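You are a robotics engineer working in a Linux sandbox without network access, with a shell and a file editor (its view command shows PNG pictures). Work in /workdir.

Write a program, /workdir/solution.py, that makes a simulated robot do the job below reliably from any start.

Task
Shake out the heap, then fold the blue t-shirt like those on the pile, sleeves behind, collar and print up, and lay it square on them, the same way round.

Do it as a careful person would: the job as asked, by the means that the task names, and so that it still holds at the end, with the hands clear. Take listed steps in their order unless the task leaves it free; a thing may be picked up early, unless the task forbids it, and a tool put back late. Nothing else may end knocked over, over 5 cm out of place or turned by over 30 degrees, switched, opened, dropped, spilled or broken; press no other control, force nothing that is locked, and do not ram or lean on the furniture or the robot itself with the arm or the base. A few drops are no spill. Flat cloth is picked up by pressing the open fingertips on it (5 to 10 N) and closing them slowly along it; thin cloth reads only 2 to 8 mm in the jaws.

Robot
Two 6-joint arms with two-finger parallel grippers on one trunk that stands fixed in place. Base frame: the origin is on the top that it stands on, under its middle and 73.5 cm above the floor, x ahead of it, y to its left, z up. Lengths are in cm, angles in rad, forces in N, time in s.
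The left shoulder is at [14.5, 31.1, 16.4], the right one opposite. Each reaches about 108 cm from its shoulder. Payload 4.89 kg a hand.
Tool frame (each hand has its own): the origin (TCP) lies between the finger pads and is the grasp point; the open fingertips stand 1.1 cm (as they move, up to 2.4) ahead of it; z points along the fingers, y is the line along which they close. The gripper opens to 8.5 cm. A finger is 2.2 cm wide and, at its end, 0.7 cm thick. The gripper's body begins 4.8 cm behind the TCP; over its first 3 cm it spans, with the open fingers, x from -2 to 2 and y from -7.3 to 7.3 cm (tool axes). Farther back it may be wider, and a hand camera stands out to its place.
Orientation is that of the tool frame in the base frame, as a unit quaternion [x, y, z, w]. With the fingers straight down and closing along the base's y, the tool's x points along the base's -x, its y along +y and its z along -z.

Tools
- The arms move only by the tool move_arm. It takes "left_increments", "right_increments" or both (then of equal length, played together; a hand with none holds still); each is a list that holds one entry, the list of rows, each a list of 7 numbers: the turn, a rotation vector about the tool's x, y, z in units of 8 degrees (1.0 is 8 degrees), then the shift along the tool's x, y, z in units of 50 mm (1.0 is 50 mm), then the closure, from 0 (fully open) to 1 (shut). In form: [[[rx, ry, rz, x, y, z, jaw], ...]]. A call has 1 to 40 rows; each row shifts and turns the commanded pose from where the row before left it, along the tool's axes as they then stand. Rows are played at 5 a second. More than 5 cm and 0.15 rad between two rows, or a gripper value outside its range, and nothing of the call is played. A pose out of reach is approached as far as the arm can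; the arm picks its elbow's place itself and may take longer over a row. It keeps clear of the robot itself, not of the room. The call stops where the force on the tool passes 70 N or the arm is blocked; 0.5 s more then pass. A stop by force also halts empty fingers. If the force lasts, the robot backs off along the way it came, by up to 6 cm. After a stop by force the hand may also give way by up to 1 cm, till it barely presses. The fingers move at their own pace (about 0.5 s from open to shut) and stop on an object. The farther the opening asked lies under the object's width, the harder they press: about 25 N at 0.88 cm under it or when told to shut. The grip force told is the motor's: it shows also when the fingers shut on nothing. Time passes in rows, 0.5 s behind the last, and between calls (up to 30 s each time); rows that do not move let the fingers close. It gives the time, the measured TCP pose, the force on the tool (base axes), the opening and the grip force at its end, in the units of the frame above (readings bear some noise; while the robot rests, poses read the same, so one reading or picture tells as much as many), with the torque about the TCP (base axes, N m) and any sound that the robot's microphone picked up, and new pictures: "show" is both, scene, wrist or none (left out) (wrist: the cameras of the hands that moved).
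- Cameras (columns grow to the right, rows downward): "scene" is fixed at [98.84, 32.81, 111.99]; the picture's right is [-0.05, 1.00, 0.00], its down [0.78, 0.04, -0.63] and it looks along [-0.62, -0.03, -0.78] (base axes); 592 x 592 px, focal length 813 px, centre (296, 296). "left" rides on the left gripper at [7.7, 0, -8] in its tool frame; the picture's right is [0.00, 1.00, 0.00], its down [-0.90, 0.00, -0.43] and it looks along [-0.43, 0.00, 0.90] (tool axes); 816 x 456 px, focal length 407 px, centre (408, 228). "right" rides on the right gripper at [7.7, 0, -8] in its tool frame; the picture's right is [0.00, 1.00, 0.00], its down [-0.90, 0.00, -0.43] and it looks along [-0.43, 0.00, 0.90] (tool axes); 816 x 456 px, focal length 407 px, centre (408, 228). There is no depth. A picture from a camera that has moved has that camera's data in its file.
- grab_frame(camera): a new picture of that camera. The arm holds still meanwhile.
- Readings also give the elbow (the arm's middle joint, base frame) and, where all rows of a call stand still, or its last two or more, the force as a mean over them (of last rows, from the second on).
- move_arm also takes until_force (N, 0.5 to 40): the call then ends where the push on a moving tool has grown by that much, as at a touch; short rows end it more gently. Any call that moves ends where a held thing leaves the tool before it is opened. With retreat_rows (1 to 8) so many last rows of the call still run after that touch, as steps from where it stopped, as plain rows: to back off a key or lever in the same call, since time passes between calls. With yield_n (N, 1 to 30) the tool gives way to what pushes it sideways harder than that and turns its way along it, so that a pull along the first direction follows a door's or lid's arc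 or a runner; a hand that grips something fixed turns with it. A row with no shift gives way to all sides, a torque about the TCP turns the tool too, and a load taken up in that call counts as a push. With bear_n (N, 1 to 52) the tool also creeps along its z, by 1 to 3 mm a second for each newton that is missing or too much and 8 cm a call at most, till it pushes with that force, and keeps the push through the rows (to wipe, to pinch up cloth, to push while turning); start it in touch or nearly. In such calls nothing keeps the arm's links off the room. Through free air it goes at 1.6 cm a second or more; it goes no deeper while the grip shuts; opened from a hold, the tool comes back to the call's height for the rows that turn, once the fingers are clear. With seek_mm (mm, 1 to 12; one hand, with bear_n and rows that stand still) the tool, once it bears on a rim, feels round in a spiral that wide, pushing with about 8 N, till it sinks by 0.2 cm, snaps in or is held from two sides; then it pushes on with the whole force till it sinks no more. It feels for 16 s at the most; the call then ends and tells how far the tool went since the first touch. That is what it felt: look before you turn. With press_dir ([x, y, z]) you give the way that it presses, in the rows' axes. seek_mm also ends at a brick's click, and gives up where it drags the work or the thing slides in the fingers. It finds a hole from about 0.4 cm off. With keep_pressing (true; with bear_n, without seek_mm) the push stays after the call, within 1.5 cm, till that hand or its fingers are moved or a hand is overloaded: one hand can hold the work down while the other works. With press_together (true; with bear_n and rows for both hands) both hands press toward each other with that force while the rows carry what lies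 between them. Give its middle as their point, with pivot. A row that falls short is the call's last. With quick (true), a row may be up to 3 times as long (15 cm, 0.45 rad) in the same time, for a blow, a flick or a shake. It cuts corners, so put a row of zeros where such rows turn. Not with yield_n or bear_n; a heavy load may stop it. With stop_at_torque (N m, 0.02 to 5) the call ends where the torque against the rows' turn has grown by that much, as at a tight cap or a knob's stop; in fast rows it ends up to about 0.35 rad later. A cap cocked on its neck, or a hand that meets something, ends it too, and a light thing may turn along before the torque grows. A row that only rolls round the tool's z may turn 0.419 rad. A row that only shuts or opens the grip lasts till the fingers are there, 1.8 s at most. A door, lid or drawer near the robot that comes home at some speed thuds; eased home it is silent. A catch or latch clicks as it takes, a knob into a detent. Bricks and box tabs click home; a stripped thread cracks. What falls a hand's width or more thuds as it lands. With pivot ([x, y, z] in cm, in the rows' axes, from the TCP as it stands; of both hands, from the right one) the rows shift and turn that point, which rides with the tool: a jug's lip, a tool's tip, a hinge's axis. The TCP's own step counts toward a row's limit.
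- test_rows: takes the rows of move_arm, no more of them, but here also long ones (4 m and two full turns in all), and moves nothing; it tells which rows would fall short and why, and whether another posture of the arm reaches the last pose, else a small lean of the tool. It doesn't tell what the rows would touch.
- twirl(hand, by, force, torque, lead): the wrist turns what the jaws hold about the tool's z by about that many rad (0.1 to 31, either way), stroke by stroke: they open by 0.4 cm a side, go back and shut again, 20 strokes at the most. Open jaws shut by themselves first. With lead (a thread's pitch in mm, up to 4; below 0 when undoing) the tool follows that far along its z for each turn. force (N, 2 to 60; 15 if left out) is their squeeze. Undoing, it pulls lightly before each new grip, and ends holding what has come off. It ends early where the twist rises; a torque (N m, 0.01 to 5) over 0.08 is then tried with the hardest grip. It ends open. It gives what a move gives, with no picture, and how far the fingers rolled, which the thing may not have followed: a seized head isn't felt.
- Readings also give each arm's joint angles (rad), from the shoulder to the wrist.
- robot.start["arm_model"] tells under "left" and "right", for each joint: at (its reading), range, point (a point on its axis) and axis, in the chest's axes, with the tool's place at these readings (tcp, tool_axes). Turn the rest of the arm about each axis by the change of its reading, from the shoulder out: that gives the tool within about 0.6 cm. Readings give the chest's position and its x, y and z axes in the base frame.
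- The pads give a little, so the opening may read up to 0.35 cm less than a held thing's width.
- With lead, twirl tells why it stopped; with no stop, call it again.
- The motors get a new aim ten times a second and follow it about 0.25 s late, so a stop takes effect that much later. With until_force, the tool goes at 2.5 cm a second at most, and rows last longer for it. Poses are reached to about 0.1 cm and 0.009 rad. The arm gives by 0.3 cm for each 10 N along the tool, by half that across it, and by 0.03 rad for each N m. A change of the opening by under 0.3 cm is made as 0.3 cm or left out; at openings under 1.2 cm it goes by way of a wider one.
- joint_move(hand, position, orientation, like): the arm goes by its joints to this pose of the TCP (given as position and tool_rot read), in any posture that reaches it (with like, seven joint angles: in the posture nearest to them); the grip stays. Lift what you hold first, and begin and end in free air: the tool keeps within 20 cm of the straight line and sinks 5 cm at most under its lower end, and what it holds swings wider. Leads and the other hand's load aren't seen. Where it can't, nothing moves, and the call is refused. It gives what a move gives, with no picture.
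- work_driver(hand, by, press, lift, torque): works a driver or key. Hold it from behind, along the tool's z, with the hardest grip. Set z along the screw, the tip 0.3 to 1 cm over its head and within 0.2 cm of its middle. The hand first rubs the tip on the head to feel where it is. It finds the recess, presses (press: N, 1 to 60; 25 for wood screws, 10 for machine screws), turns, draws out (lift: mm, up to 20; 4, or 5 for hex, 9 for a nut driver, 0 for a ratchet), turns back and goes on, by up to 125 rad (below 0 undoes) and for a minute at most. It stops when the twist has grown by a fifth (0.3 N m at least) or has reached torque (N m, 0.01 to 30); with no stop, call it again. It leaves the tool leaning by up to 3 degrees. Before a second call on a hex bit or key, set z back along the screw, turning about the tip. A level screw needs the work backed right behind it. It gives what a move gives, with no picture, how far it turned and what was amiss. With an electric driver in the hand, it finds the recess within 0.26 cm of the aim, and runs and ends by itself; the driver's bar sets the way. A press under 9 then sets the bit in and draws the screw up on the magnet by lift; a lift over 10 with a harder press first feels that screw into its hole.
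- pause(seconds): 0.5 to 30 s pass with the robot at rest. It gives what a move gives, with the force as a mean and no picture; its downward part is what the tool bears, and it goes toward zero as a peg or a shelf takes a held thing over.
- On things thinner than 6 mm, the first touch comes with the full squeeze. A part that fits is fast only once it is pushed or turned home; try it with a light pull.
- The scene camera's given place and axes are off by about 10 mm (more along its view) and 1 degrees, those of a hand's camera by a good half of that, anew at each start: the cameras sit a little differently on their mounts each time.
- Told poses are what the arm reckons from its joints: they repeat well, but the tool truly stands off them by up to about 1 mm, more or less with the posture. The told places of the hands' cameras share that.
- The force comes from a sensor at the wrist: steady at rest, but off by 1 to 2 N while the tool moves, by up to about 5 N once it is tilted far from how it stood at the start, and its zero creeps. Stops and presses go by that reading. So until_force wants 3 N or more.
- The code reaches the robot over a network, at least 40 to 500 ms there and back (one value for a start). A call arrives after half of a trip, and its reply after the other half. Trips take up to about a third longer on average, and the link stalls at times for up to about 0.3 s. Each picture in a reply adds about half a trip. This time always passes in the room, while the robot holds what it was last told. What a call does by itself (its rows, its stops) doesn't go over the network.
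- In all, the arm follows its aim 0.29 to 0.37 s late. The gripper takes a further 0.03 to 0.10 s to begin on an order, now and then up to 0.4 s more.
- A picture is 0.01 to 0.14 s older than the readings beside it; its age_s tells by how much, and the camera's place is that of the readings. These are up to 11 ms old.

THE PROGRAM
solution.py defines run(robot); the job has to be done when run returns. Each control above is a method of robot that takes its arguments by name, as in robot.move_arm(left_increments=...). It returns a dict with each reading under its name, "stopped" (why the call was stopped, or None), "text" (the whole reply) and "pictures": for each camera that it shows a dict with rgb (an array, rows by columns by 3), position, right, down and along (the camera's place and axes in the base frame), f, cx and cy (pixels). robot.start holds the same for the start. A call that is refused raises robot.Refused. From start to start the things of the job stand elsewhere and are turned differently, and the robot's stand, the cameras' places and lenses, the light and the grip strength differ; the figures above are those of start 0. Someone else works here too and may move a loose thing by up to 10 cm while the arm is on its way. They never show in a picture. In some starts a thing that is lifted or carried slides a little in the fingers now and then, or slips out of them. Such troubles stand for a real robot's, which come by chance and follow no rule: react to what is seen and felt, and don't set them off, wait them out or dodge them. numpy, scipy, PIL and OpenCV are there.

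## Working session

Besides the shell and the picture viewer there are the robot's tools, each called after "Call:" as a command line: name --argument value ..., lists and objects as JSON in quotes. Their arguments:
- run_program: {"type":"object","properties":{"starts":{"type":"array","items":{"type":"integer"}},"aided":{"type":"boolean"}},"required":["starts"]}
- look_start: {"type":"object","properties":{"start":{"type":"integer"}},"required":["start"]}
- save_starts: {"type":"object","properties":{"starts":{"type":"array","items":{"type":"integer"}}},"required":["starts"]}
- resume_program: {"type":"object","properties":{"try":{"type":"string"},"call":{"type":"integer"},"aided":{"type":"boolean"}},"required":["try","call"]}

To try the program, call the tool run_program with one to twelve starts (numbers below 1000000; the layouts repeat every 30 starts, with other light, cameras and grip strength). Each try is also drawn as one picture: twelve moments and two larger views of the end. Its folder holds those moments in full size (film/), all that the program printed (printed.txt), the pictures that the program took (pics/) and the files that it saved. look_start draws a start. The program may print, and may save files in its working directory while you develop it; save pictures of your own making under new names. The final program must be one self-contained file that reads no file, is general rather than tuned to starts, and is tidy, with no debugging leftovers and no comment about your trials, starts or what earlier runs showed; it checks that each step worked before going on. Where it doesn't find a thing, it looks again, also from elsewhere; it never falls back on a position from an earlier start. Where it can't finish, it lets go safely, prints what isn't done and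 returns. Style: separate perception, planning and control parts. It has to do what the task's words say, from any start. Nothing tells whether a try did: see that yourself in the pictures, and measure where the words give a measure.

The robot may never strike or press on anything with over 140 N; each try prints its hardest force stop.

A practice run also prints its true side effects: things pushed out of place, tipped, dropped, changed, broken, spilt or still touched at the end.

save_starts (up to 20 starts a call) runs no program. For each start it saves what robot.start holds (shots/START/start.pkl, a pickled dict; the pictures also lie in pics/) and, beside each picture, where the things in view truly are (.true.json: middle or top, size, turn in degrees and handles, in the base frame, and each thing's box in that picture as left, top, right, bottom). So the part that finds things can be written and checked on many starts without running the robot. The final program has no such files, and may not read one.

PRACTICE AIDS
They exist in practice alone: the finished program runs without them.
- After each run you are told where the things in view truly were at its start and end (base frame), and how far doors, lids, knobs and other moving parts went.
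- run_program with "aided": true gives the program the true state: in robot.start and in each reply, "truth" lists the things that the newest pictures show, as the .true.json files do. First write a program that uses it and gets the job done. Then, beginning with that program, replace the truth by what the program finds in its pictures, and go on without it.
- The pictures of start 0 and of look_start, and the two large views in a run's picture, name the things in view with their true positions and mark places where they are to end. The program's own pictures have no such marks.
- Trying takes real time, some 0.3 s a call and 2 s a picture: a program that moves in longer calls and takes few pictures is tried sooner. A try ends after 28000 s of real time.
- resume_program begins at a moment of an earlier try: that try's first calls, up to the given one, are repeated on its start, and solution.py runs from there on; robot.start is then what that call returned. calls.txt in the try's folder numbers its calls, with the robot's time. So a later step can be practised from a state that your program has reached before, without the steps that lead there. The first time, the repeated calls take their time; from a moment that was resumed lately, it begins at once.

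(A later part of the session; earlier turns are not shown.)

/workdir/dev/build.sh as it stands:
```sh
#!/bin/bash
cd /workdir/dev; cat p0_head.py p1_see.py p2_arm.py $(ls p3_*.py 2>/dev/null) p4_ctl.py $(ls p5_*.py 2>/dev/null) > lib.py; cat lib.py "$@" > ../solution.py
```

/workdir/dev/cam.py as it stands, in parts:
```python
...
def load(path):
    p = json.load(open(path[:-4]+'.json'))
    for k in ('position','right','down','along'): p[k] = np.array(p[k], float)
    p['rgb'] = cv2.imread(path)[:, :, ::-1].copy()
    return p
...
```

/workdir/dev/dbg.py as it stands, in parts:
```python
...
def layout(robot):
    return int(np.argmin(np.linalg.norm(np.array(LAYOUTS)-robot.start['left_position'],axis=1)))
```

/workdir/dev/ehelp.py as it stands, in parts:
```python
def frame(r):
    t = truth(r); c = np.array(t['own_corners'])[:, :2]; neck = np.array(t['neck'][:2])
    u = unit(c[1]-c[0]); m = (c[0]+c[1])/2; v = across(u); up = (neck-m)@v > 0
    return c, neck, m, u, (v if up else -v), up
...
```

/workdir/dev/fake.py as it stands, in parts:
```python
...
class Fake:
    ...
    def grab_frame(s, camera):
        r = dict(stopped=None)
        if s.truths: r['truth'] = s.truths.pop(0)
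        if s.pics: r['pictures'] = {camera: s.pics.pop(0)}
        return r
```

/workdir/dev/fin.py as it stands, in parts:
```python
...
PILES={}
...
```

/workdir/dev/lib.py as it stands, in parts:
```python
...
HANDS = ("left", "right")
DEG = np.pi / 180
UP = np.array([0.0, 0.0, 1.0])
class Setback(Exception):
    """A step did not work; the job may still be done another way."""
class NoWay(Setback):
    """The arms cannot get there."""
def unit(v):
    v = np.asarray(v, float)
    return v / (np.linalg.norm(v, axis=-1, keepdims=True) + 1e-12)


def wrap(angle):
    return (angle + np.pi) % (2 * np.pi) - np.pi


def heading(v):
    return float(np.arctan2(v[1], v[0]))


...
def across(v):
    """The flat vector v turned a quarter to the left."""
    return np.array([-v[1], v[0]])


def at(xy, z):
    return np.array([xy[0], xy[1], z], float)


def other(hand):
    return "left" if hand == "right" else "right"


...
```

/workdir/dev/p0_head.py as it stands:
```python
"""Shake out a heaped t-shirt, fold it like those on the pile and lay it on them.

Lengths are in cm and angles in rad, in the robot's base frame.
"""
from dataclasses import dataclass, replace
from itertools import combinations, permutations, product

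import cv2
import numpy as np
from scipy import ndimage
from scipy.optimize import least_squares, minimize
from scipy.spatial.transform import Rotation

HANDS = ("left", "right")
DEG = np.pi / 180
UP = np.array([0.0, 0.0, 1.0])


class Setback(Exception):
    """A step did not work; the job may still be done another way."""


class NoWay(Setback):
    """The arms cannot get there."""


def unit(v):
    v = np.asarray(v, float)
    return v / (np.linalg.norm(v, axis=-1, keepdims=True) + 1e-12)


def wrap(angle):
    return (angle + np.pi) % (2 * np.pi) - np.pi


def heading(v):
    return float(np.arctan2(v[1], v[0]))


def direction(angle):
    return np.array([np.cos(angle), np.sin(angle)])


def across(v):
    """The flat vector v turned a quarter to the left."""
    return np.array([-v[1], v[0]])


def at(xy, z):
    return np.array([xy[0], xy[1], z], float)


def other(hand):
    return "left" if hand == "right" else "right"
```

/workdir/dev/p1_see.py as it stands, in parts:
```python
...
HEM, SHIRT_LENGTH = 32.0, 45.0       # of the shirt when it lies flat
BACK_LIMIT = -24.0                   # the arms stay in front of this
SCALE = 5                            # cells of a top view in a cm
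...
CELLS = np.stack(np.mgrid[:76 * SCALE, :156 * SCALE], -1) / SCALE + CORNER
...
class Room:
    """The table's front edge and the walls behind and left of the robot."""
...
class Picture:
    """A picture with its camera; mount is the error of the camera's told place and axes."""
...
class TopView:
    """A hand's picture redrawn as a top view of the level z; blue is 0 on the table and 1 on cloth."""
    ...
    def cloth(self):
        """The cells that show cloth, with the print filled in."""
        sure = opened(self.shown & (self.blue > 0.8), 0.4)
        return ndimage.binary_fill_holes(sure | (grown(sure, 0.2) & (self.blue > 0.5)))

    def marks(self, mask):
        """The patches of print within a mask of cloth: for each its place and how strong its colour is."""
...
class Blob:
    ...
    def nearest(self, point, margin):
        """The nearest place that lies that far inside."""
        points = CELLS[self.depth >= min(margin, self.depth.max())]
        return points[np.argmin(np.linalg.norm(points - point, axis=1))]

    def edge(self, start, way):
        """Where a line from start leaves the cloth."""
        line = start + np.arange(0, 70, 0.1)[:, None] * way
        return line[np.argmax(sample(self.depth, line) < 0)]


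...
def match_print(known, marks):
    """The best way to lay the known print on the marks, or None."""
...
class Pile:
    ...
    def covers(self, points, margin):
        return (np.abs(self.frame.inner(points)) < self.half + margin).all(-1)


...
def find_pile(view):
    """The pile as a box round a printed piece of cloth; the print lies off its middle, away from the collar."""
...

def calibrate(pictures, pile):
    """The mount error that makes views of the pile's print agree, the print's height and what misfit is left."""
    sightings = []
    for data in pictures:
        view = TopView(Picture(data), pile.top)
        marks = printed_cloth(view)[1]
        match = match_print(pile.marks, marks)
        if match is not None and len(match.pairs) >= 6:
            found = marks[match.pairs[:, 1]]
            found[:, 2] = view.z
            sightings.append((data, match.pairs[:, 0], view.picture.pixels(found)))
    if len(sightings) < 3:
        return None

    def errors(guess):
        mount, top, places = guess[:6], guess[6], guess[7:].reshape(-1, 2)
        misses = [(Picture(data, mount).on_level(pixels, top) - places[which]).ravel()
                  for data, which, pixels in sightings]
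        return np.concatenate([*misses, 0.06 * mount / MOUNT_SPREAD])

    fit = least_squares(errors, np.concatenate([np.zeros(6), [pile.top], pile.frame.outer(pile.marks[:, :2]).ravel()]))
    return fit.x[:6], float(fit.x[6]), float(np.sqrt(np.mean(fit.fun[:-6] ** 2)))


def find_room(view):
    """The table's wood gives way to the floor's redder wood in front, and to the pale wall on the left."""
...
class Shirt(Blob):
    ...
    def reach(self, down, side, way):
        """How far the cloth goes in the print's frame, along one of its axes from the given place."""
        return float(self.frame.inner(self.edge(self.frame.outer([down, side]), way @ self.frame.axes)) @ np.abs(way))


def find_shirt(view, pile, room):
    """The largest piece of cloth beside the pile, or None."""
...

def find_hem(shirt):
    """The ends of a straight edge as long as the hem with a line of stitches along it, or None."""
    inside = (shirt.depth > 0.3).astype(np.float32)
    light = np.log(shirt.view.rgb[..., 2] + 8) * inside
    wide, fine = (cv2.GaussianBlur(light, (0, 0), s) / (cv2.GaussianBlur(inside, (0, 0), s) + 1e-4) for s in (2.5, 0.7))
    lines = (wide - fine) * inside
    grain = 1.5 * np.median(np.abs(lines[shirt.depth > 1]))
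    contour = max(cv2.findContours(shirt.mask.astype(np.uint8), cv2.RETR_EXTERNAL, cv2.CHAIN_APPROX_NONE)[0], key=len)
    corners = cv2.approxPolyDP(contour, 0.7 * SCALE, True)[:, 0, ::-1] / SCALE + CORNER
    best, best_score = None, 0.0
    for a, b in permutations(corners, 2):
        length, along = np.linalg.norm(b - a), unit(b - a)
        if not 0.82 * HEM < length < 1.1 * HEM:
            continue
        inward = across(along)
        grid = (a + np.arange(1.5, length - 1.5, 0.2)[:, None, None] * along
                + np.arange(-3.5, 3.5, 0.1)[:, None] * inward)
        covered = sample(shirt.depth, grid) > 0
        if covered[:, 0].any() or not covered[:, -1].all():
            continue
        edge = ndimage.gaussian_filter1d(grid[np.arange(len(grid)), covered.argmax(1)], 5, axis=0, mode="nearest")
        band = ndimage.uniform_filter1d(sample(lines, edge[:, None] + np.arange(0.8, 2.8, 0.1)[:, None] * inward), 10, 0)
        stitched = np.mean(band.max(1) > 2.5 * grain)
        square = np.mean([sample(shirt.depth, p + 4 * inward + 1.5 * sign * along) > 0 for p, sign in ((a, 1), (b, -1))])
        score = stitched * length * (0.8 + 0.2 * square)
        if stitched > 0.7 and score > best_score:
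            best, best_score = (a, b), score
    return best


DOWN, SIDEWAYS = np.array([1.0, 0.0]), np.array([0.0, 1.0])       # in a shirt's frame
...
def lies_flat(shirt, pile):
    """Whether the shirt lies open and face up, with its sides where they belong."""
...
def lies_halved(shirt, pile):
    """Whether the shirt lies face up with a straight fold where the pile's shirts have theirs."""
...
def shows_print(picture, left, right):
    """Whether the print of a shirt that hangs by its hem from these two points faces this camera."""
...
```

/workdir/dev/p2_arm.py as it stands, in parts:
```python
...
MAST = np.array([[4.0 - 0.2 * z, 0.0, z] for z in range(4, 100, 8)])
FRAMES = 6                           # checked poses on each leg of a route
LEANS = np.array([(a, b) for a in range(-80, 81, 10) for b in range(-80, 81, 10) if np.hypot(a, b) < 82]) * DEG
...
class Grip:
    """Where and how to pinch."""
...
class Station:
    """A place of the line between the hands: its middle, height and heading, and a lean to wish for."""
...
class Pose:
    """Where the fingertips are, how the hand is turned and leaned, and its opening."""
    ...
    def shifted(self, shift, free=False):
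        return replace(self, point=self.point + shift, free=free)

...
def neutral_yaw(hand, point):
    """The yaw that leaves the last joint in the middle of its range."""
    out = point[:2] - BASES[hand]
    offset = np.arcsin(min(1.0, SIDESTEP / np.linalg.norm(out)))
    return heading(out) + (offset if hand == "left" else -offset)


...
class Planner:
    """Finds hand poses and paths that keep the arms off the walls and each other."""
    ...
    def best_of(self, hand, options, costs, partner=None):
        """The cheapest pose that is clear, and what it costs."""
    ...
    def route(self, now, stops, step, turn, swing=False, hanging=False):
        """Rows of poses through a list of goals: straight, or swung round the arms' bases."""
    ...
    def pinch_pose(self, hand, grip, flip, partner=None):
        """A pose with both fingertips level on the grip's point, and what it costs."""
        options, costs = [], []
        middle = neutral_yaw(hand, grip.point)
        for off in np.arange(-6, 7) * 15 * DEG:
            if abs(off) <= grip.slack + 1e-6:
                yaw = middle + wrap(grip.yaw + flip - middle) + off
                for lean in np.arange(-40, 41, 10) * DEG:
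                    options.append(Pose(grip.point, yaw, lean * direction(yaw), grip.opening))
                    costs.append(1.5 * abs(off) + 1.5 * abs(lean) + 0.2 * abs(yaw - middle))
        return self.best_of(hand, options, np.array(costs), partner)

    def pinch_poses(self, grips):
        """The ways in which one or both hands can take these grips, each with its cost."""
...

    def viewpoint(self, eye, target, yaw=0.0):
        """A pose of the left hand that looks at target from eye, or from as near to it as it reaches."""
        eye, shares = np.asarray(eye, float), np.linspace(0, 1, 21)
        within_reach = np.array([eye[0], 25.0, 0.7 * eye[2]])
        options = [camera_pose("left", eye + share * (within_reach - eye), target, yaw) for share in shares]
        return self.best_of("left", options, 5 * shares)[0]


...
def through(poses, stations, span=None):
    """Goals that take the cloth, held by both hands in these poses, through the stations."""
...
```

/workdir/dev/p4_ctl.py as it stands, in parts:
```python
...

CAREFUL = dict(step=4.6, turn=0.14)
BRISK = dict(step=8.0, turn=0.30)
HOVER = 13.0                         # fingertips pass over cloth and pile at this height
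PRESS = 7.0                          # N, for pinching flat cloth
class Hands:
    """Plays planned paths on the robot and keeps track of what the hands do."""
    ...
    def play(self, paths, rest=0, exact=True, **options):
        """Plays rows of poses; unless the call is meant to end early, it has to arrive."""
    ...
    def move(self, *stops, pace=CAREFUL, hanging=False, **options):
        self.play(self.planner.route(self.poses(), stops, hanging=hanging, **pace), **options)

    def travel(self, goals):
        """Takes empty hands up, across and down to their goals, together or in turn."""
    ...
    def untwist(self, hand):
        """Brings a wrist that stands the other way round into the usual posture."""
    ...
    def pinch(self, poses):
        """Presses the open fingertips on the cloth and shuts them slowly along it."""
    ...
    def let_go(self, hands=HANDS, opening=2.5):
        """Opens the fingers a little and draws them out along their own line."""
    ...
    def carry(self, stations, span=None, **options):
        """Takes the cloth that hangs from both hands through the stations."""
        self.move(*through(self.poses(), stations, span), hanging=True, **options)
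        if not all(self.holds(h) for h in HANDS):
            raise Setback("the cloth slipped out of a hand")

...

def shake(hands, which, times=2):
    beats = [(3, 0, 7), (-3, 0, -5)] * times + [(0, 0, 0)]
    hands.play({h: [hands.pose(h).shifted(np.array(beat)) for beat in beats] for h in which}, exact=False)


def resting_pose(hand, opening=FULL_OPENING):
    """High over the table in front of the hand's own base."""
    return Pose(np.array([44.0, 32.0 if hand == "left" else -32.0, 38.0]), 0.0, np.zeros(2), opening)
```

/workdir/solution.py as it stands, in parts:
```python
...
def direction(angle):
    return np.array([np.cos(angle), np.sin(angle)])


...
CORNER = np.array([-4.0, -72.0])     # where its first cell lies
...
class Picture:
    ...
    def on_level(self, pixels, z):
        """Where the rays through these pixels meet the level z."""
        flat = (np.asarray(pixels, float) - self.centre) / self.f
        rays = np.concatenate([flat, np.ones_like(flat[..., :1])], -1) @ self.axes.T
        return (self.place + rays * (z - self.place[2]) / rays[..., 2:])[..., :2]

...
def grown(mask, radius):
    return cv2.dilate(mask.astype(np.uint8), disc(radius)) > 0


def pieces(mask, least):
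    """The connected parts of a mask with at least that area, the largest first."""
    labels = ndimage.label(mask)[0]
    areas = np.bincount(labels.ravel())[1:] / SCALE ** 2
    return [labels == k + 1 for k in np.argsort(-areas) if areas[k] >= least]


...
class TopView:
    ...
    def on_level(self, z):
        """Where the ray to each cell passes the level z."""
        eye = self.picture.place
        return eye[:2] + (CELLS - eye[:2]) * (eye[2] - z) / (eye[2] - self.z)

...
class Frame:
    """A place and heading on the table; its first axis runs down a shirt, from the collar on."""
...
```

View /tmp/a.png

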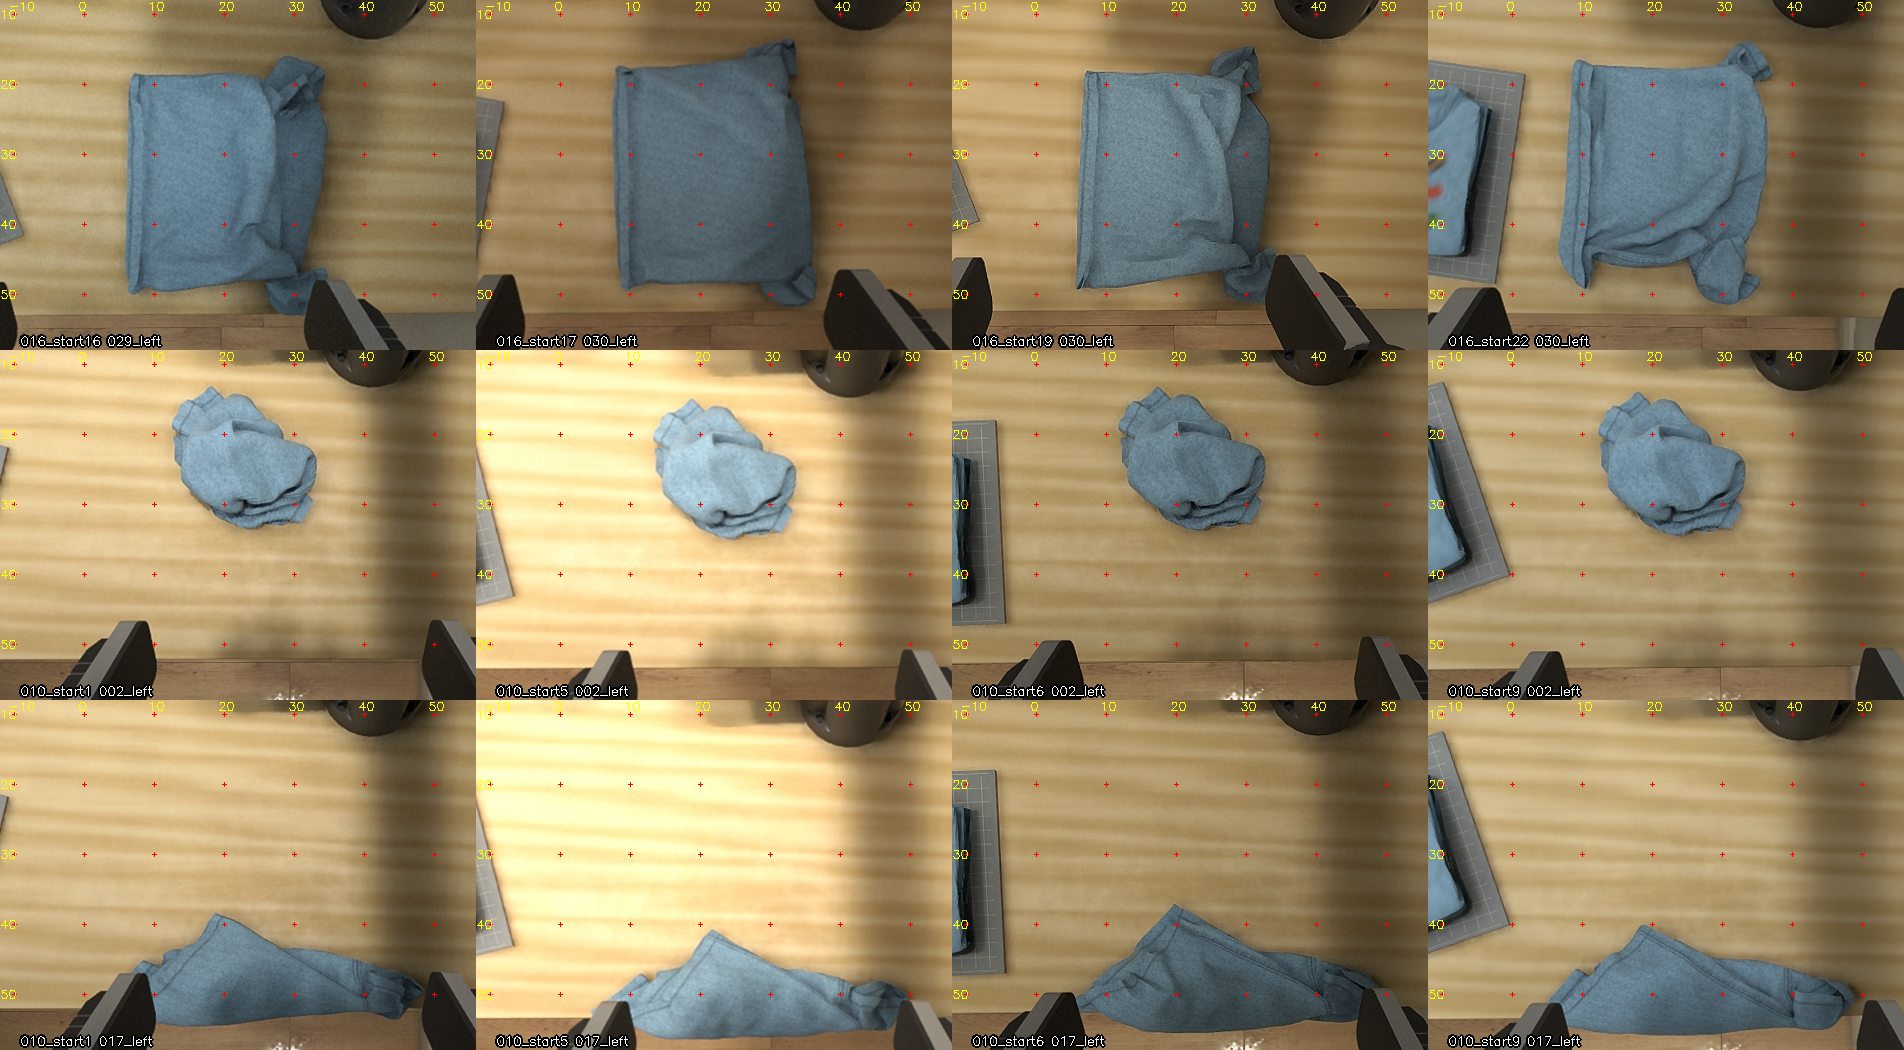

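```bash
cd /workdir/dev; python3 - <<'E'
s=open('p1_see.py').read()
s=s.replace('''def find_hem(shirt):
    """The ends of a straight edge as long as the hem with a line of stitches along it, or None."""''','''def find_hem(shirt, laid=None):
    """The ends of a straight edge as long as the hem, or None.

    The hem is known by the line of stitches along it, or by ending where its corners were just laid.
    """''')
s=s.replace('''        square = np.mean([''','''        if laid is not None and np.linalg.norm(np.array([a, b])[:, None] - laid, axis=-1).min(0).max() < 5:
            stitched = 1.0
        square = np.mean([''')
open('p1_see.py','w').write(s)

s=open('p2_arm.py').read()
s=s.replace('''    def viewpoint(self, eye, target, yaw=0.0):''','''    def viewpoint(self, eye, target, yaw, partner):''')
s=s.replace('''return self.best_of("left", options, 5 * shares)[0]''','''return self.best_of("left", options, 5 * shares, partner)[0]''')
s=s.replace('''costs.append(1.5 * abs(off) + 1.5 * abs(lean)''','''costs.append(2.5 * abs(off) + 1.5 * abs(lean)''')
open('p2_arm.py','w').write(s)
E
cat > p3_plan.py <<'E'

# ======================================================================================
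# Planning: where to hold the shirt and how to lay it down
# ======================================================================================

WIDE_SPAN = 41.0                     # hands that get farther apart than this hold opposite ends
FOLD_GRIP = 5.0                      # an opening that gathers all layers of the halved shirt


@dataclass
class Hold:
    """A pinch for each hand, and the stations that the cloth then goes through."""
    left: np.ndarray
    right: np.ndarray
    stations: list
    opening: float = 3.0
    slack: float = 0.0
    span: float = None               # how far apart the hands will be, if not as they pinch
    cost: float = 0.0


@dataclass
class Lane:
    """The free stretch of table left of the pile, where the shirt is laid out."""
    y: float
    front: float
    beside_pile: float

    @staticmethod
    def beside(pile, room):
        free = max(pile.frame.origin[1] + 15, -12)
        return Lane(min(free + 21, 27), min(room.front, 53), free)

    def outward(self, shift, depth, start, end, spare):
        """Stations that let cloth of that depth hang free, then lay it from x = start to x = end."""
        middle, inner, outer = (np.array([x, self.y + shift]) for x in (36.0, start, end))
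        return [Station(middle, depth + spare + 5), Station(inner, depth + spare + 1),
                Station(inner, depth), Station(outer, 1.0)]

    def spreading(self, span):
        """Cloth held by opposite ends hangs less deep than otherwise."""
        depth, start = (33, 17) if span > WIDE_SPAN else (39, 13)
        return self.outward(0, depth, start, self.front - 3, 0)

    def flattening(self):
        """For the shirt held by its hem, which ends up over the table's edge."""
        return self.outward(-2, SHIRT_LENGTH, 12.5, self.front + 5.5, 3)

    def halving(self):
        """For the shirt held across its middle."""
        return self.outward(-1, SHIRT_LENGTH / 2 + 2, 20, self.front - 4.5, 4)

    def turning(self):
        """Lays the shirt held by its hem crosswise, so that the hands can then change corners."""
        end = max(self.beside_pile + 6, 8)
        return [Station(np.array([34.0, end + shift]), z, 0.0)
                for shift, z in ((22, SHIRT_LENGTH + 1), (22, 24), (0, 1))]


def either_way(a, b, *details, **more):
    return [Hold(a, b, *details, **more), Hold(b, a, *details, **more)]


def spreading_holds(shirt, lane, ends=None, keep=None):
    """Holds that open a crumpled shirt further.

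    With nothing known, they take the tips farthest apart. If it was just laid down by these ends, what hung
    lowest is a corner of the shirt: they take that, and the end to keep or else the one farther from it.
    """
    tips = shirt.tips()
    pairs = [(-0.5 * np.linalg.norm(a - b), a, b) for a, b in combinations(tips, 2)]
    if ends is not None and len(tips):
        depths = np.abs((tips - ends[0]) @ across(unit(ends[1] - ends[0])))
        apex = tips[np.argmax(depths)]
        if depths.max() > 9:
            outward = [unit(end - np.mean(ends, 0)) for end in ends]
            partners = [tips[np.argmax(tips @ way)] for way in outward]
            pairs += [(-40 - 5 * (k == keep) - 0.1 * np.linalg.norm(apex - tip), apex, tip)
                      for k, tip in enumerate(partners)]
    holds = []
    for cost, a, b in sorted(pairs, key=lambda pair: pair[0]):
        fresh = all(np.linalg.norm(a - hold.left) + np.linalg.norm(b - hold.right) > 4 for hold in holds)
        if fresh and np.linalg.norm(a - b) > 14 and len(holds) < 10:
            holds += either_way(a, b, lane.spreading(WIDE_SPAN + 5), slack=60 * DEG, span=WIDE_SPAN + 5, cost=2 * cost)
    return holds


def hem_holds(shirt, hem, lane, left_near=None):
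    """Holds at the hem's two corners; the left hand takes the one by left_near, if that is given."""
    a, b = hem
    along = unit(b - a)
    a, b = (shirt.nearest(corner + 1.5 * (across(along) + sign * along), 1.4) for corner, sign in ((a, 1), (b, -1)))
    holds = either_way(a, b, lane.flattening(), slack=45 * DEG)
    if left_near is None:
        return holds
    return [min(holds, key=lambda hold: np.linalg.norm(hold.left - left_near))]


def halving_holds(shirt, pile, lane):
    """The hold at both sides of the flat shirt, on the line where the pile's shirts are folded under."""
    down = pile.half[0] + 0.2
    left, right = (shirt.frame.outer([down, shirt.reach(down, 0, sign * SIDEWAYS) - 1.5 * sign]) for sign in (1, -1))
    return [Hold(left, right, lane.halving(), slack=15 * DEG)]


def stacking_holds(shirt, pile):
    """Holds along one side's fold line of the halved shirt, which then is laid on the pile in a zigzag.

    The far side touches down first and the chest is laid back over it; the near side is drawn under at the end.
    """
    holds, half, top = [], pile.half[1], pile.top + 0.8
    for side in (1, -1):
        collar_end = max(-pile.half[0], shirt.reach(0, side * half, -DOWN)) + 2.0
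        fold_end = shirt.reach(0, side * half, DOWN) - 1.8
        overhang = shirt.reach(0, 0, DOWN) - pile.half[0]
        middle = (collar_end + fold_end) / 2 - overhang / 2 - 1.0
        ends = [shirt.frame.outer([down, side * half]) for down in (collar_end, fold_end)]
        lifted = shirt.frame.outer([middle, side * (half - 8)])
        turning_z = top + 2 * half + 2.1 - FOLD_GRIP / 2
        zigzag = ((6, top + 37), (6, turning_z + 16), (-half, turning_z), (half - 0.3 * FOLD_GRIP, top + 1))
        for left, right, turn in ((*ends, np.pi), (*ends[::-1], 0.0)):
            stations = [Station(lifted, z, shirt.frame.angle + turn) for z in (26, top + 37)]
            stations += [Station(pile.frame.outer([middle, side * sideways]), z, pile.frame.angle + turn)
                         for sideways, z in zigzag]
            holds.append(Hold(left, right, stations, FOLD_GRIP))
    return holds


def just_lifted(poses):
    left, right = (poses[hand].point for hand in HANDS)
    return Station((left + right)[:2] / 2, 5, heading(left - right))


def choose_hold(planner, holds):
    """The cheapest hold that both hands can take and carry through its stations, and the hands' poses for it."""
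    ways = []
    for hold in holds:
        line = heading(hold.left - hold.right)
        turn = abs(wrap(hold.stations[-1].angle - line))
        if turn < 135 * DEG:
            grips = {hand: Grip(at(point, 0), line, hold.slack, hold.opening)
                     for hand, point in zip(HANDS, (hold.left, hold.right))}
            ways += [(cost + hold.cost + 0.3 * turn, hold, poses) for cost, poses in planner.pinch_poses(grips)]
    for _, hold, poses in sorted(ways, key=lambda way: way[0])[:12]:
        try:
            planner.route(poses, through(poses, [just_lifted(poses), *hold.stations], hold.span), hanging=True, **CAREFUL)
        except NoWay:
            continue
        return hold, poses
    raise NoWay("no hold for both hands")


def choose_pinch(planner, points, z, partners):
    """The hand and pose for a pinch at the first of these points that either hand reaches well."""
    ways = []
    for (rank, point), hand, flip in product(enumerate(points), HANDS, (0, np.pi)):
        try:
            pose, cost = planner.pinch_pose(hand, Grip(at(point, z), 0.0, 90 * DEG), flip, partners[other(hand)])
        except NoWay:
            continue
        ways.append((cost + 0.5 * rank, hand, pose))
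    if not ways:
        raise NoWay("neither hand reaches the shirt")
    return min(ways, key=lambda way: way[0])[1:]


def trailing(hand, lane):
    """Goals that let the shirt hang from one hand and then trail it out along the lane."""
    side = 1 if hand == "left" else -1
    points = (np.array([36.0, lane.y + side * shift, z]) for shift, z in ((0, 52), (-10, 44), (22, 1.5)))
    return [{hand: Pose(point, neutral_yaw(hand, point), np.zeros(2), 0.0, True)} for point in points]
E
cat > p5_job.py <<'E'

# ======================================================================================
# The job
# ======================================================================================

MOST_STEPS = 16


@dataclass
class Laid:
    """How the shirt was last put down: by which step, from which two places, and which of them was a corner."""
    step: str = "nothing"
    ends: np.ndarray = None
    corner: int = None


class Job:
    """Looks at the shirt, does the step that its state calls for, and so on until it lies on the pile."""

    def __init__(self, robot):
        self.robot = robot
        left = robot.start["left_position"][1]
        self.planner = Planner(Room(front=52.0, left=max(54.0, left + 6), back=BACK_LIMIT))
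        self.hands = Hands(robot, self.planner)
        self.mount, self.pile, self.laid, self.shaken = np.zeros(6), None, Laid(), False

    @property
    def room(self):
        return self.planner.room

    @property
    def lane(self):
        return Lane.beside(self.pile, self.room)

    def parked(self, hand):
        y = 40.0 if hand == "left" else min(-45.0, self.pile.frame.origin[1] - 18 if self.pile else 0)
        return Pose(np.array([44.0, y, 46.0]), 0.0, np.zeros(2), 3.0)

    def picture(self, eye, target, yaw=0.0):
        """A picture from the left hand, with the right one out of the way."""
        parked = self.parked("right")
        self.hands.travel({"left": self.planner.viewpoint(eye, target, yaw, parked), "right": parked})
        return self.robot.grab_frame(camera="left")["pictures"]["left"]

    def top_view(self, data, z):
        return TopView(Picture(data, self.mount), z)

    def over_table(self, y):
        return self.picture([self.room.front - 9, y, 62], [self.room.front - 11, y, 0])

    def over_pile(self, aside=(6, 0), yaw=0.0):
        middle = self.pile.frame.origin
        return self.picture(at(middle + aside, 42), at(middle, self.pile.top), yaw)

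    def survey(self):
        """Finds the table's edges and the pile, and calibrates the left camera on the pile's print."""
        for hand in HANDS:
            self.hands.untwist(hand)
        for y in (20, 10, 28):
            table = self.over_table(y)
            room = find_room(self.top_view(table, 0))
            if room:
                self.planner.room = room
                break
        else:
            raise Setback("the table's edges were not found")
        for y in (-8, -30, 15, -50):
            pictures = [self.picture([44, 6, 58], [36, y, 0])]
            self.pile = find_pile(self.top_view(pictures[0], 4.0))
            if self.pile is None:
                continue
            pictures += [self.over_pile((0, 6), -60 * DEG), self.over_pile((10, 8), 60 * DEG), self.over_pile()]
            fit = calibrate(pictures, self.pile)
            if fit and fit[2] < 0.1:
                self.mount = fit[0]
                self.pile = find_pile(self.top_view(pictures[-1], fit[1]))
                if self.pile:
                    self.planner.room = find_room(self.top_view(table, 0)) or room
                    return
        raise Setback("the pile was not found")

    def check_pile(self):
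        """Finds the pile's print again, in case the pile was moved; tells whether it shows."""
        view = self.top_view(self.over_pile(), self.pile.top)
        match = match_print(self.pile.marks, view.marks(view.cloth() & self.pile.covers(CELLS, 11)))
        if match is None or len(match.pairs) < 6:
            return False
        self.pile = replace(self.pile, frame=match.frame)
        return True

    def look(self):
        """The shirt, seen from over the lane or elsewhere; a small heap is seen again from right above."""
        for shift in (0, 16, -16):
            shirt = find_shirt(self.top_view(self.over_table(self.lane.y + shift), 0.6), self.pile, self.room)
            if shirt is None:
                continue
            size = np.ptp(shirt.points, axis=0)
            if size.max() < 30 or shirt.cut.sum() > 3 * SCALE ** 2:
                height = np.clip(1.1 * size.max() + 14, 42, 62)
                data = self.picture(at(shirt.centre + [0.15 * height, 0], height), at(shirt.centre + [4, 0], 0))
                shirt = find_shirt(self.top_view(data, 0.6), self.pile, self.room) or shirt
            return shirt
        return None

    def take(self, holds):
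        """Pinches the best of the holds and lifts the shirt to its first station."""
        hold, poses = choose_hold(self.planner, holds)
        self.hands.pinch(poses)
        self.laid, span = Laid(), self.hands.span()
        self.hands.carry([just_lifted(self.hands.poses()), hold.stations[0]], span)
        return hold, span

    def put_down(self, step, stations, span, corner=None):
        self.hands.carry(stations, span)
        self.laid = Laid(step, np.array([self.hands.pose(hand).point[:2] for hand in HANDS]), corner)
        self.hands.let_go()

    def shake_out(self, shirt):
        """Takes the shirt by two tips, pulls it taut, shakes it and spreads it out."""
        ends = self.laid.ends if self.laid.step == "shaken out" else None
        hold, _ = self.take(spreading_holds(shirt, self.lane, ends, self.laid.corner))
        corner = None
        if ends is not None:
            corner = int(np.argmax([np.linalg.norm(ends - point, axis=1).min() for point in (hold.left, hold.right)]))
        self.hands.carry(hold.stations[:1], 1.2 * SHIRT_LENGTH, exact=False, until_force=3)
        span = self.hands.span() - 1
        stations = self.lane.spreading(span)
        self.hands.carry(stations[:1], span)
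        self.hands.shake(HANDS)
        self.shaken = True
        self.put_down("shaken out", stations[1:], span, corner)

    def lay_flat(self, shirt, hem):
        """Shakes the shirt by its hem and lays it face up; if it would lie face down, lays it to change hands."""
        turned = self.laid.step == "turned"
        hold, span = self.take(hem_holds(shirt, hem, self.lane, self.laid.ends[1] if turned else None))
        self.hands.shake(HANDS)
        self.shaken = True
        scene = Picture(self.robot.grab_frame(camera="scene")["pictures"]["scene"])
        if shows_print(scene, *(self.hands.pose(hand).point for hand in HANDS)):
            self.put_down("turned", self.lane.turning(), span)
        else:
            self.put_down("laid flat", hold.stations[1:], span + 0.7)

    def fold_in_half(self, shirt):
        """Lifts the flat shirt across its middle and lays it down with its lower half underneath."""
        hold, span = self.take(halving_holds(shirt, self.pile, self.lane))
        self.put_down("halved", hold.stations[1:], span + 0.5)

    def fold_onto_pile(self, shirt):
        """Folds both sides and sleeves behind while it lays the halved shirt on the pile."""
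        hold, span = self.take(stacking_holds(shirt, self.pile))
        self.hands.carry(hold.stations[1:3], span, rest=3)
        self.hands.carry(hold.stations[3:5], span, rest=2)
        self.put_down("stacked", hold.stations[5:], span)

    def trail_out(self, hand):
        """Shakes the shirt that hangs from one hand, and trails it out along the lane."""
        self.hands.travel({other(hand): self.parked(other(hand))})
        stops = trailing(hand, self.lane)
        pose = self.hands.pose(hand)
        self.hands.move({hand: pose.shifted(UP * max(30 - pose.point[2], 0), free=True)}, stops[0])
        self.hands.shake([hand])
        self.hands.move(*stops[1:])
        self.hands.let_go([hand])
        self.laid = Laid("trailed out")

    def fetch(self, points, z=0.0):
        """Picks the shirt up with one hand at one of these points and brings it into the lane."""
        hand, pose = choose_pinch(self.planner, points, z, {hand: self.parked(hand) for hand in HANDS})
        self.hands.travel({other(hand): self.parked(other(hand))})
        self.hands.pinch({hand: pose})
        self.trail_out(hand)

    def recover(self):
        """Empties the hands after a setback; a shirt that hangs from one is laid down first."""
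        holding = [hand for hand in HANDS if self.hands.holds(hand)]
        if holding and self.hands.pose(holding[0]).point[2] > 8:
            self.hands.let_go([other(holding[0])])
            try:
                return self.trail_out(holding[0])
            except Setback:
                pass
        self.hands.let_go()

    def step(self):
        """Does what the shirt's state calls for; tells whether the job is done."""
        if self.laid.step == "halved":
            self.check_pile()
        shirt = self.look()
        if shirt is None:
            raise Setback("the shirt was not found")
        hem = find_hem(shirt, self.laid.ends if self.laid.step == "turned" else None)
        try:
            if self.laid.step == "halved" and lies_halved(shirt, self.pile):
                self.fold_onto_pile(shirt)
            elif self.shaken and lies_flat(shirt, self.pile):
                self.fold_in_half(shirt)
            elif hem:
                self.lay_flat(shirt, hem)
            else:
                self.shake_out(shirt)
        except NoWay:
            if any(self.hands.holds(hand) for hand in HANDS):
                raise
            self.fetch(sorted(shirt.tips(), key=lambda tip: -np.linalg.norm(tip - shirt.centre)))
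        print(f"shirt {self.laid.step}")
        return self.laid.step == "stacked"

    def work(self):
        self.survey()
        for _ in range(MOST_STEPS):
            try:
                if self.step():
                    return
            except Setback as setback:
                print(f"setback: {setback}")
                self.recover()
        raise Setback("the shirt is not folded on the pile")


def run(robot):
    job = Job(robot)
    try:
        job.work()
    except Setback as setback:
        print(f"Not done: {setback}.")
E
python3 - <<'E'
s=open('/workdir/dev/p4_ctl.py').read()
a=s.index('def shake(hands'); b=s.index('def resting_pose')
s=s[:a].rstrip()+'''

    def shake(self, hands):
        beats = [(3, 0, 7), (-3, 0, -5)] * 2 + [(0, 0, 0)]
        self.play({h: [self.pose(h).shifted(np.array(beat)) for beat in beats] for h in hands}, exact=False)


'''+s[b:]
s=s.replace('''CAREFUL = dict(step=4.6, turn=0.14)
BRISK = dict(step=8.0, turn=0.30)
''','')
open('/workdir/dev/p4_ctl.py','w').write(s)
s=open('/workdir/dev/p2_arm.py').read()
s=s.replace('''FRAMES = 6 ''','''CAREFUL = dict(step=4.6, turn=0.14)   # the longest rows with cloth in the hands
BRISK = dict(step=8.0, turn=0.30)     # and without
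FRAMES = 6 ''')
open('/workdir/dev/p2_arm.py','w').write(s)
E
bash build.sh; python3 -c "import lib"; cat /tmp/why.py 2>/dev/null | head -30
```

```text
import solution as S, numpy as np
from solution import *
def gaps(self, hand, poses, partner):
    joints, balls = postures(hand, poses); moving = balls[:, 3:]
    return dict(joint=np.minimum(joints - JOINT_LOW, JOINT_HIGH - joints)*20, back=(moving[..., 0] - BALL_RADII[3:]).min(1) - self.room.back,
      wall=self.room.left - (moving[..., 1] + BALL_RADII[3:]).max(1), low=(balls[:, LINK_BALLS, 2] - BALL_RADII[LINK_BALLS]).min(1) - 8, lowhand=(balls[:, 19:23, 2] - BALL_RADII[19:23]).min(1) + 1,
      self=gap_between(balls[:, HAND_BALLS], BALL_RADII[HAND_BALLS], balls[:, INNER_BALLS], BALL_RADII[INNER_BALLS]) - 0.5,
      mast=gap_between(moving, BALL_RADII[3:], MAST, np.full(len(MAST), 5.0)), other=gap_between(balls, BALL_RADII, postures(other(hand), partner)[1], BALL_RADII) - 1.5)
orig=S.Planner.is_clear
def is_clear(self, paths, now):
    ok=orig(self,paths,now)
    if not ok:
        out=[]
        for h,p in paths.items():
            for n,g in gaps(self,h,p,paths.get(other(h),[now[other(h)]])).items():
                if g.min()<-0.5:
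                    i=np.unravel_index(np.argmin(g),g.shape); out.append(f'{h} {n} {g.min():.1f} at {[int(x) for x in i]}/{len(p)} {p[i[0]].point.round(0)} yaw {p[i[0]].yaw/DEG:.0f} lean {(p[i[0]].lean/DEG).round(0)} ends {(now[h].lean/DEG).round(0)} {(p[-1].lean/DEG).round(0)}')
        print('   X',out)
    return ok
S.Planner.is_clear=is_clear
```

```bash
cd /workdir/dev; cat > dry.py <<'E'
#!/usr/bin/env python3
"""dry.py starts... : runs solution.py on a kinematic fake with pictures pasted together from earlier runs"""
import sys,os,time,json,glob,pickle; sys.path[:0]=['/workdir','/workdir/dev','/tmp']; os.chdir('/tmp')
import solution as S, fake, numpy as np, cv2
from cam import load
from fin import PILES
if os.environ.get("W"): import why
PILES.setdefault(21,dict(centre=[32.5,-21,3],yaw=80))
def tex(f,z,lane):
    v=S.TopView(S.Picture(load('/workdir/runs/'+f)),z); m=v.cloth()&(S.CELLS[...,0]>9)&(S.CELLS[...,0]<58)
    m=min(S.pieces(m,100),key=lambda p: abs(S.CELLS[p][:,1].mean()-lane)); return v.rgb*(170/np.median(v.rgb[m][:,2])),S.grown(m,0.2),lane
lane=lambda k: min(max(PILES[k]['centre'][1]+15,-12)+21,27)
T=dict(heap=tex('016_start14/pics/002_left.png',.6,24),right=tex('016_start14/pics/017_left.png',.6,lane(14)),wrong=tex('016_start16/pics/017_left.png',.6,lane(16)),
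  turned=tex('016_start16/pics/029_left.png',.6,20),flat=tex('016_start14/pics/031_left.png',.6,lane(14)),half=tex('016_start14/pics/042_left.png',.6,lane(14)),junk=tex('016_start2/pics/018_left.png',.6,lane(2)))
PT=tex('015_start14/pics/009_left.png',4.5,PILES[14]['centre'][1]); PF=S.Frame(np.array(PILES[14]['centre'][:2]),(PILES[14]['yaw']-90)*S.DEG)
def paste(img,t,P):
    c=((P-S.CORNER)*S.SCALE)[...,::-1].astype('f4'); m=cv2.remap(t[1].astype('f4'),c,None,cv2.INTER_LINEAR)[...,None]
    return img*(1-m)+m*cv2.remap(t[0].astype('f4'),c,None,cv2.INTER_LINEAR)
class R(fake.Fake):
    def __init__(s,k,seq):
        super().__init__(k); s.k=k; s.seq=seq; s.was=False; s.front,s.left=(57.5,55) if k in (20,27) else (52.5,73)
        s.pile=S.Frame(np.array(PILES[k]['centre'][:2]),(PILES[k]['yaw']-90)*S.DEG)
    def move_arm(s,**kw):
        r=super().move_arm(**kw); now=min(r['left_width'],r['right_width'])<0.3
        if s.was and not now: s.seq=s.seq[1:]
        s.was=now; return r
    def grab_frame(s,camera):
        s.t+=0.3
        if camera=='scene': return dict(stopped=None,pictures=dict(scene=s.start['pictures']['scene']))
        Rm=S.Rotation.from_quat(s.r[camera+'_tool_rot']); A=Rm.as_matrix()@S.CAMERA_AXES
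        d=dict(position=np.array(s.r[camera+'_position'])+Rm.apply(S.CAMERA_PLACE),right=A[:,0],down=A[:,1],along=A[:,2],f=407.,cx=408.,cy=228.)
        p=S.Picture(d); px=np.stack(np.meshgrid(np.arange(816),np.arange(456)),-1); P=p.on_level(px,0.3)
        img=np.where((P[...,:1]<s.front),[215,170,110],[170,120,80]).astype('f4'); img[P[...,1]>s.left]=[120,115,105]
        st=s.seq[0]
        if st=='heap':
            Q=P-([5,-20] if s.k in (20,27) else 0)
            if s.k not in (2,7,8,10,11,13,14,15,16,17,19,21,22,24,25,27): Q=48-Q
        elif st=='turned': Q=P-[0,max(max(PILES[s.k]['centre'][1]+15,-12)+6,8)-8]
        elif st!='done': Q=P-[0,lane(s.k)-T[st][2]]
        if st!='done': img=paste(img,T[st],Q)
        img=paste(img,PT,PF.outer(s.pile.inner(p.on_level(px,4.5 if st!='done' else 7.5))))
        d['rgb']=img.clip(0,255).astype('u1'); return dict(stopped=None,pictures={camera:d})
for a in sys.argv[1:]:
    k=int(a.rstrip('jw')); wrong=(k not in (2,7,8,10,11,13,14,15,16,17,19,21,22,24,25,27)) or 'w' in a
    r=R(k,['heap']+['junk']*a.count('j')+(['wrong','turned'] if wrong else ['right'])+['flat','half','done'])
    S.shows_print=lambda *x: r.seq[0]=='wrong'
    out=[]; S.print=lambda *x: out.append(' '.join(map(str,x))); t=time.time()
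    if hasattr(S,'LOG'): S.LOG.clear(); S.DRY=True
    S.run(r); print(a,round(r.t),round(time.time()-t),' | '.join(out)[:600])
E
cat > dbg.py <<'E'


# ---------------- dev only ----------------
import time, pickle
T0 = time.time(); LOG = []; DRY = False
def log(*a):
    LOG.append(' '.join(str(x) for x in a)); open('log.txt', 'w').write('\n'.join(LOG) + '\n')
class Spy:
    def __init__(s, robot): s.r = robot; s.start = robot.start; s.Refused = robot.Refused; s.n = 0; s.last = robot.start
    def __getattr__(s, name):
        def call(**kw):
            s.n += 1
            try: r = getattr(s.r, name)(**kw)
            except s.Refused as e:
                log(f'#{s.n} {name} REFUSED {e}'); raise
            s.last = r
            n = max([len(v[0]) for k, v in kw.items() if k.endswith('increments')] or [0])
            t = f"#{s.n} {name} {n} {[k if k != 'camera' else kw[k] for k in kw if not k.endswith('increments')]} t={r.get('time_s')} wall={time.time()-T0:.0f}"
            for h in HANDS:
                if h + '_position' in r: t += f" | {np.round(r[h+'_position'],1).tolist()} F{r[h+'_wrist_force']} w{r[h+'_width']} g{r[h+'_finger_force']}"
            if r['stopped']: t += ' STOP ' + r['stopped'][:110]
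            for k in r:
                if 'short' in k: t += f' SHORT {k}: {r[k]}'
            for x in r.get('truth') or []:
                if x['name'] == 'blue t-shirt': t += f"\n      own {x['own_corners']} neck {x['neck']} open {x['lies_open']} top {x['top_z']}"
            log(t)
            return r
        return call
SEEN = []
def _wrap(name, after):
    f = globals()[name]
    def g(*a, **k):
        r = f(*a, **k); after(r, *a, **k); return r
    globals()[name] = g
def _px(p): return (int((p[1]-CORNER[1])*SCALE), int((p[0]-CORNER[0])*SCALE))
def _save():
    if not DRY: cv2.imwrite(f'see{len(SEEN):02d}.png', SEEN[-1][0][50:330, SEEN[-1][1]-160:SEEN[-1][1]+160, ::-1])
def _hem(r, shirt, *a):
    m = np.ascontiguousarray(np.clip(shirt.view.rgb*(170/np.median(shirt.view.rgb[shirt.mask][:, 2])), 0, 255).astype(np.uint8))
    m[grown(shirt.mask, 0.2) & ~shirt.mask] = (255, 255, 255)
    if r: cv2.line(m, _px(r[0]), _px(r[1]), (255, 0, 255), 1)
    SEEN.append((m, int(np.clip(_px(shirt.centre)[0], 160, 620)))); _save()
    log('SEE', len(SEEN), 'area', round(shirt.area), 'hem', r and np.round(r, 1).tolist(), 'frame', shirt.frame and (shirt.frame.origin.round(1).tolist(), round(shirt.frame.angle/DEG, 1)))
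_wrap('find_hem', _hem)
def _hold(r, *a):
    log('HOLD', {h: (x.point[:2].round(1).tolist(), round(x.yaw/DEG), (x.lean/DEG).round().tolist()) for h, x in r[1].items()})
    for h, x in r[1].items():
        d = direction(x.yaw+np.pi/2)*x.opening/2; cv2.line(SEEN[-1][0], _px(x.point[:2]-d), _px(x.point[:2]+d), (255, 0, 0) if h == 'left' else (0, 255, 0), 2)
    _save()
_wrap('choose_hold', _hold)
_wrap('calibrate', lambda r, *a: log('CAL', r))
_wrap('shows_print', lambda r, *a: log('PRINT', r))
_wrap('lies_flat', lambda r, *a: log('FLAT', r))
_wrap('lies_halved', lambda r, *a: log('HALVED', r))
def finale(job):
    if DRY or job.pile is None: return
    pickle.dump(dict(mount=job.mount, origin=job.pile.frame.origin, angle=job.pile.frame.angle, half=job.pile.half, top=job.pile.top, marks=job.pile.marks), open('state.pkl', 'wb'))
    job.over_pile(); c = job.pile.frame.origin
    job.picture(at(c+[20, 24], 24), at(c, 4), 0.6)
def run(robot):
    job = Job(Spy(robot))
    try:
        try: job.work()
        except Setback as e: print('Not done:', e)
        log('ROOM', job.room, job.pile); finale(job)
    except Exception as e:
        import traceback; log(traceback.format_exc()); print('CRASH', traceback.format_exc()[-500:])
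E
bash build.sh dbg.py; python3 dry.py 2 1 20 27 22j 7
```

```text
2 196 19 shirt shaken out | shirt laid flat | shirt shaken out | shirt shaken out | setback: the shirt was not found | setback: the shirt was not found | setback: the shirt was not found | setback: the shirt was not found | setback: the shirt was not found | setback: the shirt was not found | setback: the shirt was not found | setback: the shirt was not found | setback: the shirt was not found | setback: the shirt was not found | setback: the shirt was not found | setback: the shirt was not found | Not done: the shirt is not folded on the pile
1 204 25 shirt shaken out | shirt turned | shirt laid flat | shirt shaken out | shirt shaken out | setback: the shirt was not found | setback: the shirt was not found | setback: the shirt was not found | setback: the shirt was not found | setback: the shirt was not found | setback: the shirt was not found | setback: the shirt was not found | setback: the shirt was not found | setback: the shirt was not found | setback: the shirt was not found | setback: the shirt was not found | Not done: the shirt is not folded on the pile
20 206 23 shirt shaken out | shirt turned | shirt laid flat | shirt shaken out | shirt shaken out | setback: the shirt was not found | setback: the shirt was not found | setback: the shirt was not found | setback: the shirt was not found | setback: the shirt was not found | setback: the shirt was not found | setback: the shirt was not found | setback: the shirt was not found | setback: the shirt was not found | setback: the shirt was not found | setback: the shirt was not found | Not done: the shirt is not folded on the pile
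27 186 17 shirt shaken out | shirt laid flat | shirt shaken out | shirt shaken out | setback: the shirt was not found | setback: the shirt was not found | setback: the shirt was not found | setback: the shirt was not found | setback: the shirt was not found | setback: the shirt was not found | setback: the shirt was not found | setback: the shirt was not found | setback: the shirt was not found | setback: the shirt was not found | setback: the shirt was not found | setback: the shirt was not found | Not done: the shirt is not folded on the pile
22j 214 18 shirt shaken out | shirt shaken out | shirt laid flat | shirt shaken out | shirt shaken out | setback: the shirt was not found | setback: the shirt was not found | setback: the shirt was not found | setback: the shirt was not found | setback: the shirt was not found | setback: the shirt was not found | setback: the shirt was not found | setback: the shirt was not found | setback: the shirt was not found | setback: the shirt was not found | setback: the shirt was not found | Not done: the shirt is not folded on the pile
7 190 19 shirt shaken out | shirt laid flat | shirt shaken out | shirt shaken out | setback: the shirt was not found | setback: the shirt was not found | setback: the shirt was not found | setback: the shirt was not found | setback: the shirt was not found | setback: the shirt was not found | setback: the shirt was not found | setback: the shirt was not found | setback: the shirt was not found | setback: the shirt was not found | setback: the shirt was not found | setback: the shirt was not found | Not done: the shirt is not folded on the pile
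```

```bash
cd /workdir; cat > /tmp/h8.py <<'E'
import sys,glob,json,re,time,pickle; sys.path.insert(0,'/workdir/dev')
from cam import load
from lib import *
for k in (7,8,11,13,14,16,17,19,22):
    d=f'/workdir/runs/016_start{k}'; L=open(d+'/log.txt').read().split('\n'); fs=sorted(glob.glob(d+'/pics/*_scene.png'))[1:-1]
    hs=[]
    for i,l in enumerate(L):
        if 'grab_frame' in l:
            prev=[x for x in L[:i] if 'move_arm' in x][-1]; P=[np.array(eval(x)) for x in re.findall(r'\| (\[.*?\])',prev)]
            if 50<P[0][2]<58 and abs(P[0][2]-P[1][2])<2: hs.append(P)
    print(k,[shows_print(Picture(load(f)),h[0]-2.3*UP,h[1]-2.3*UP) for f,h in zip(fs,hs)],len(fs))
E
python3 /tmp/h8.py
```

```text
7 [False] 1
8 [False] 1
11 [False] 1
13 [] 1
14 [False] 1
16 [True, False] 2
17 [True, False] 2
19 [True, False] 2
22 [True] 2
```

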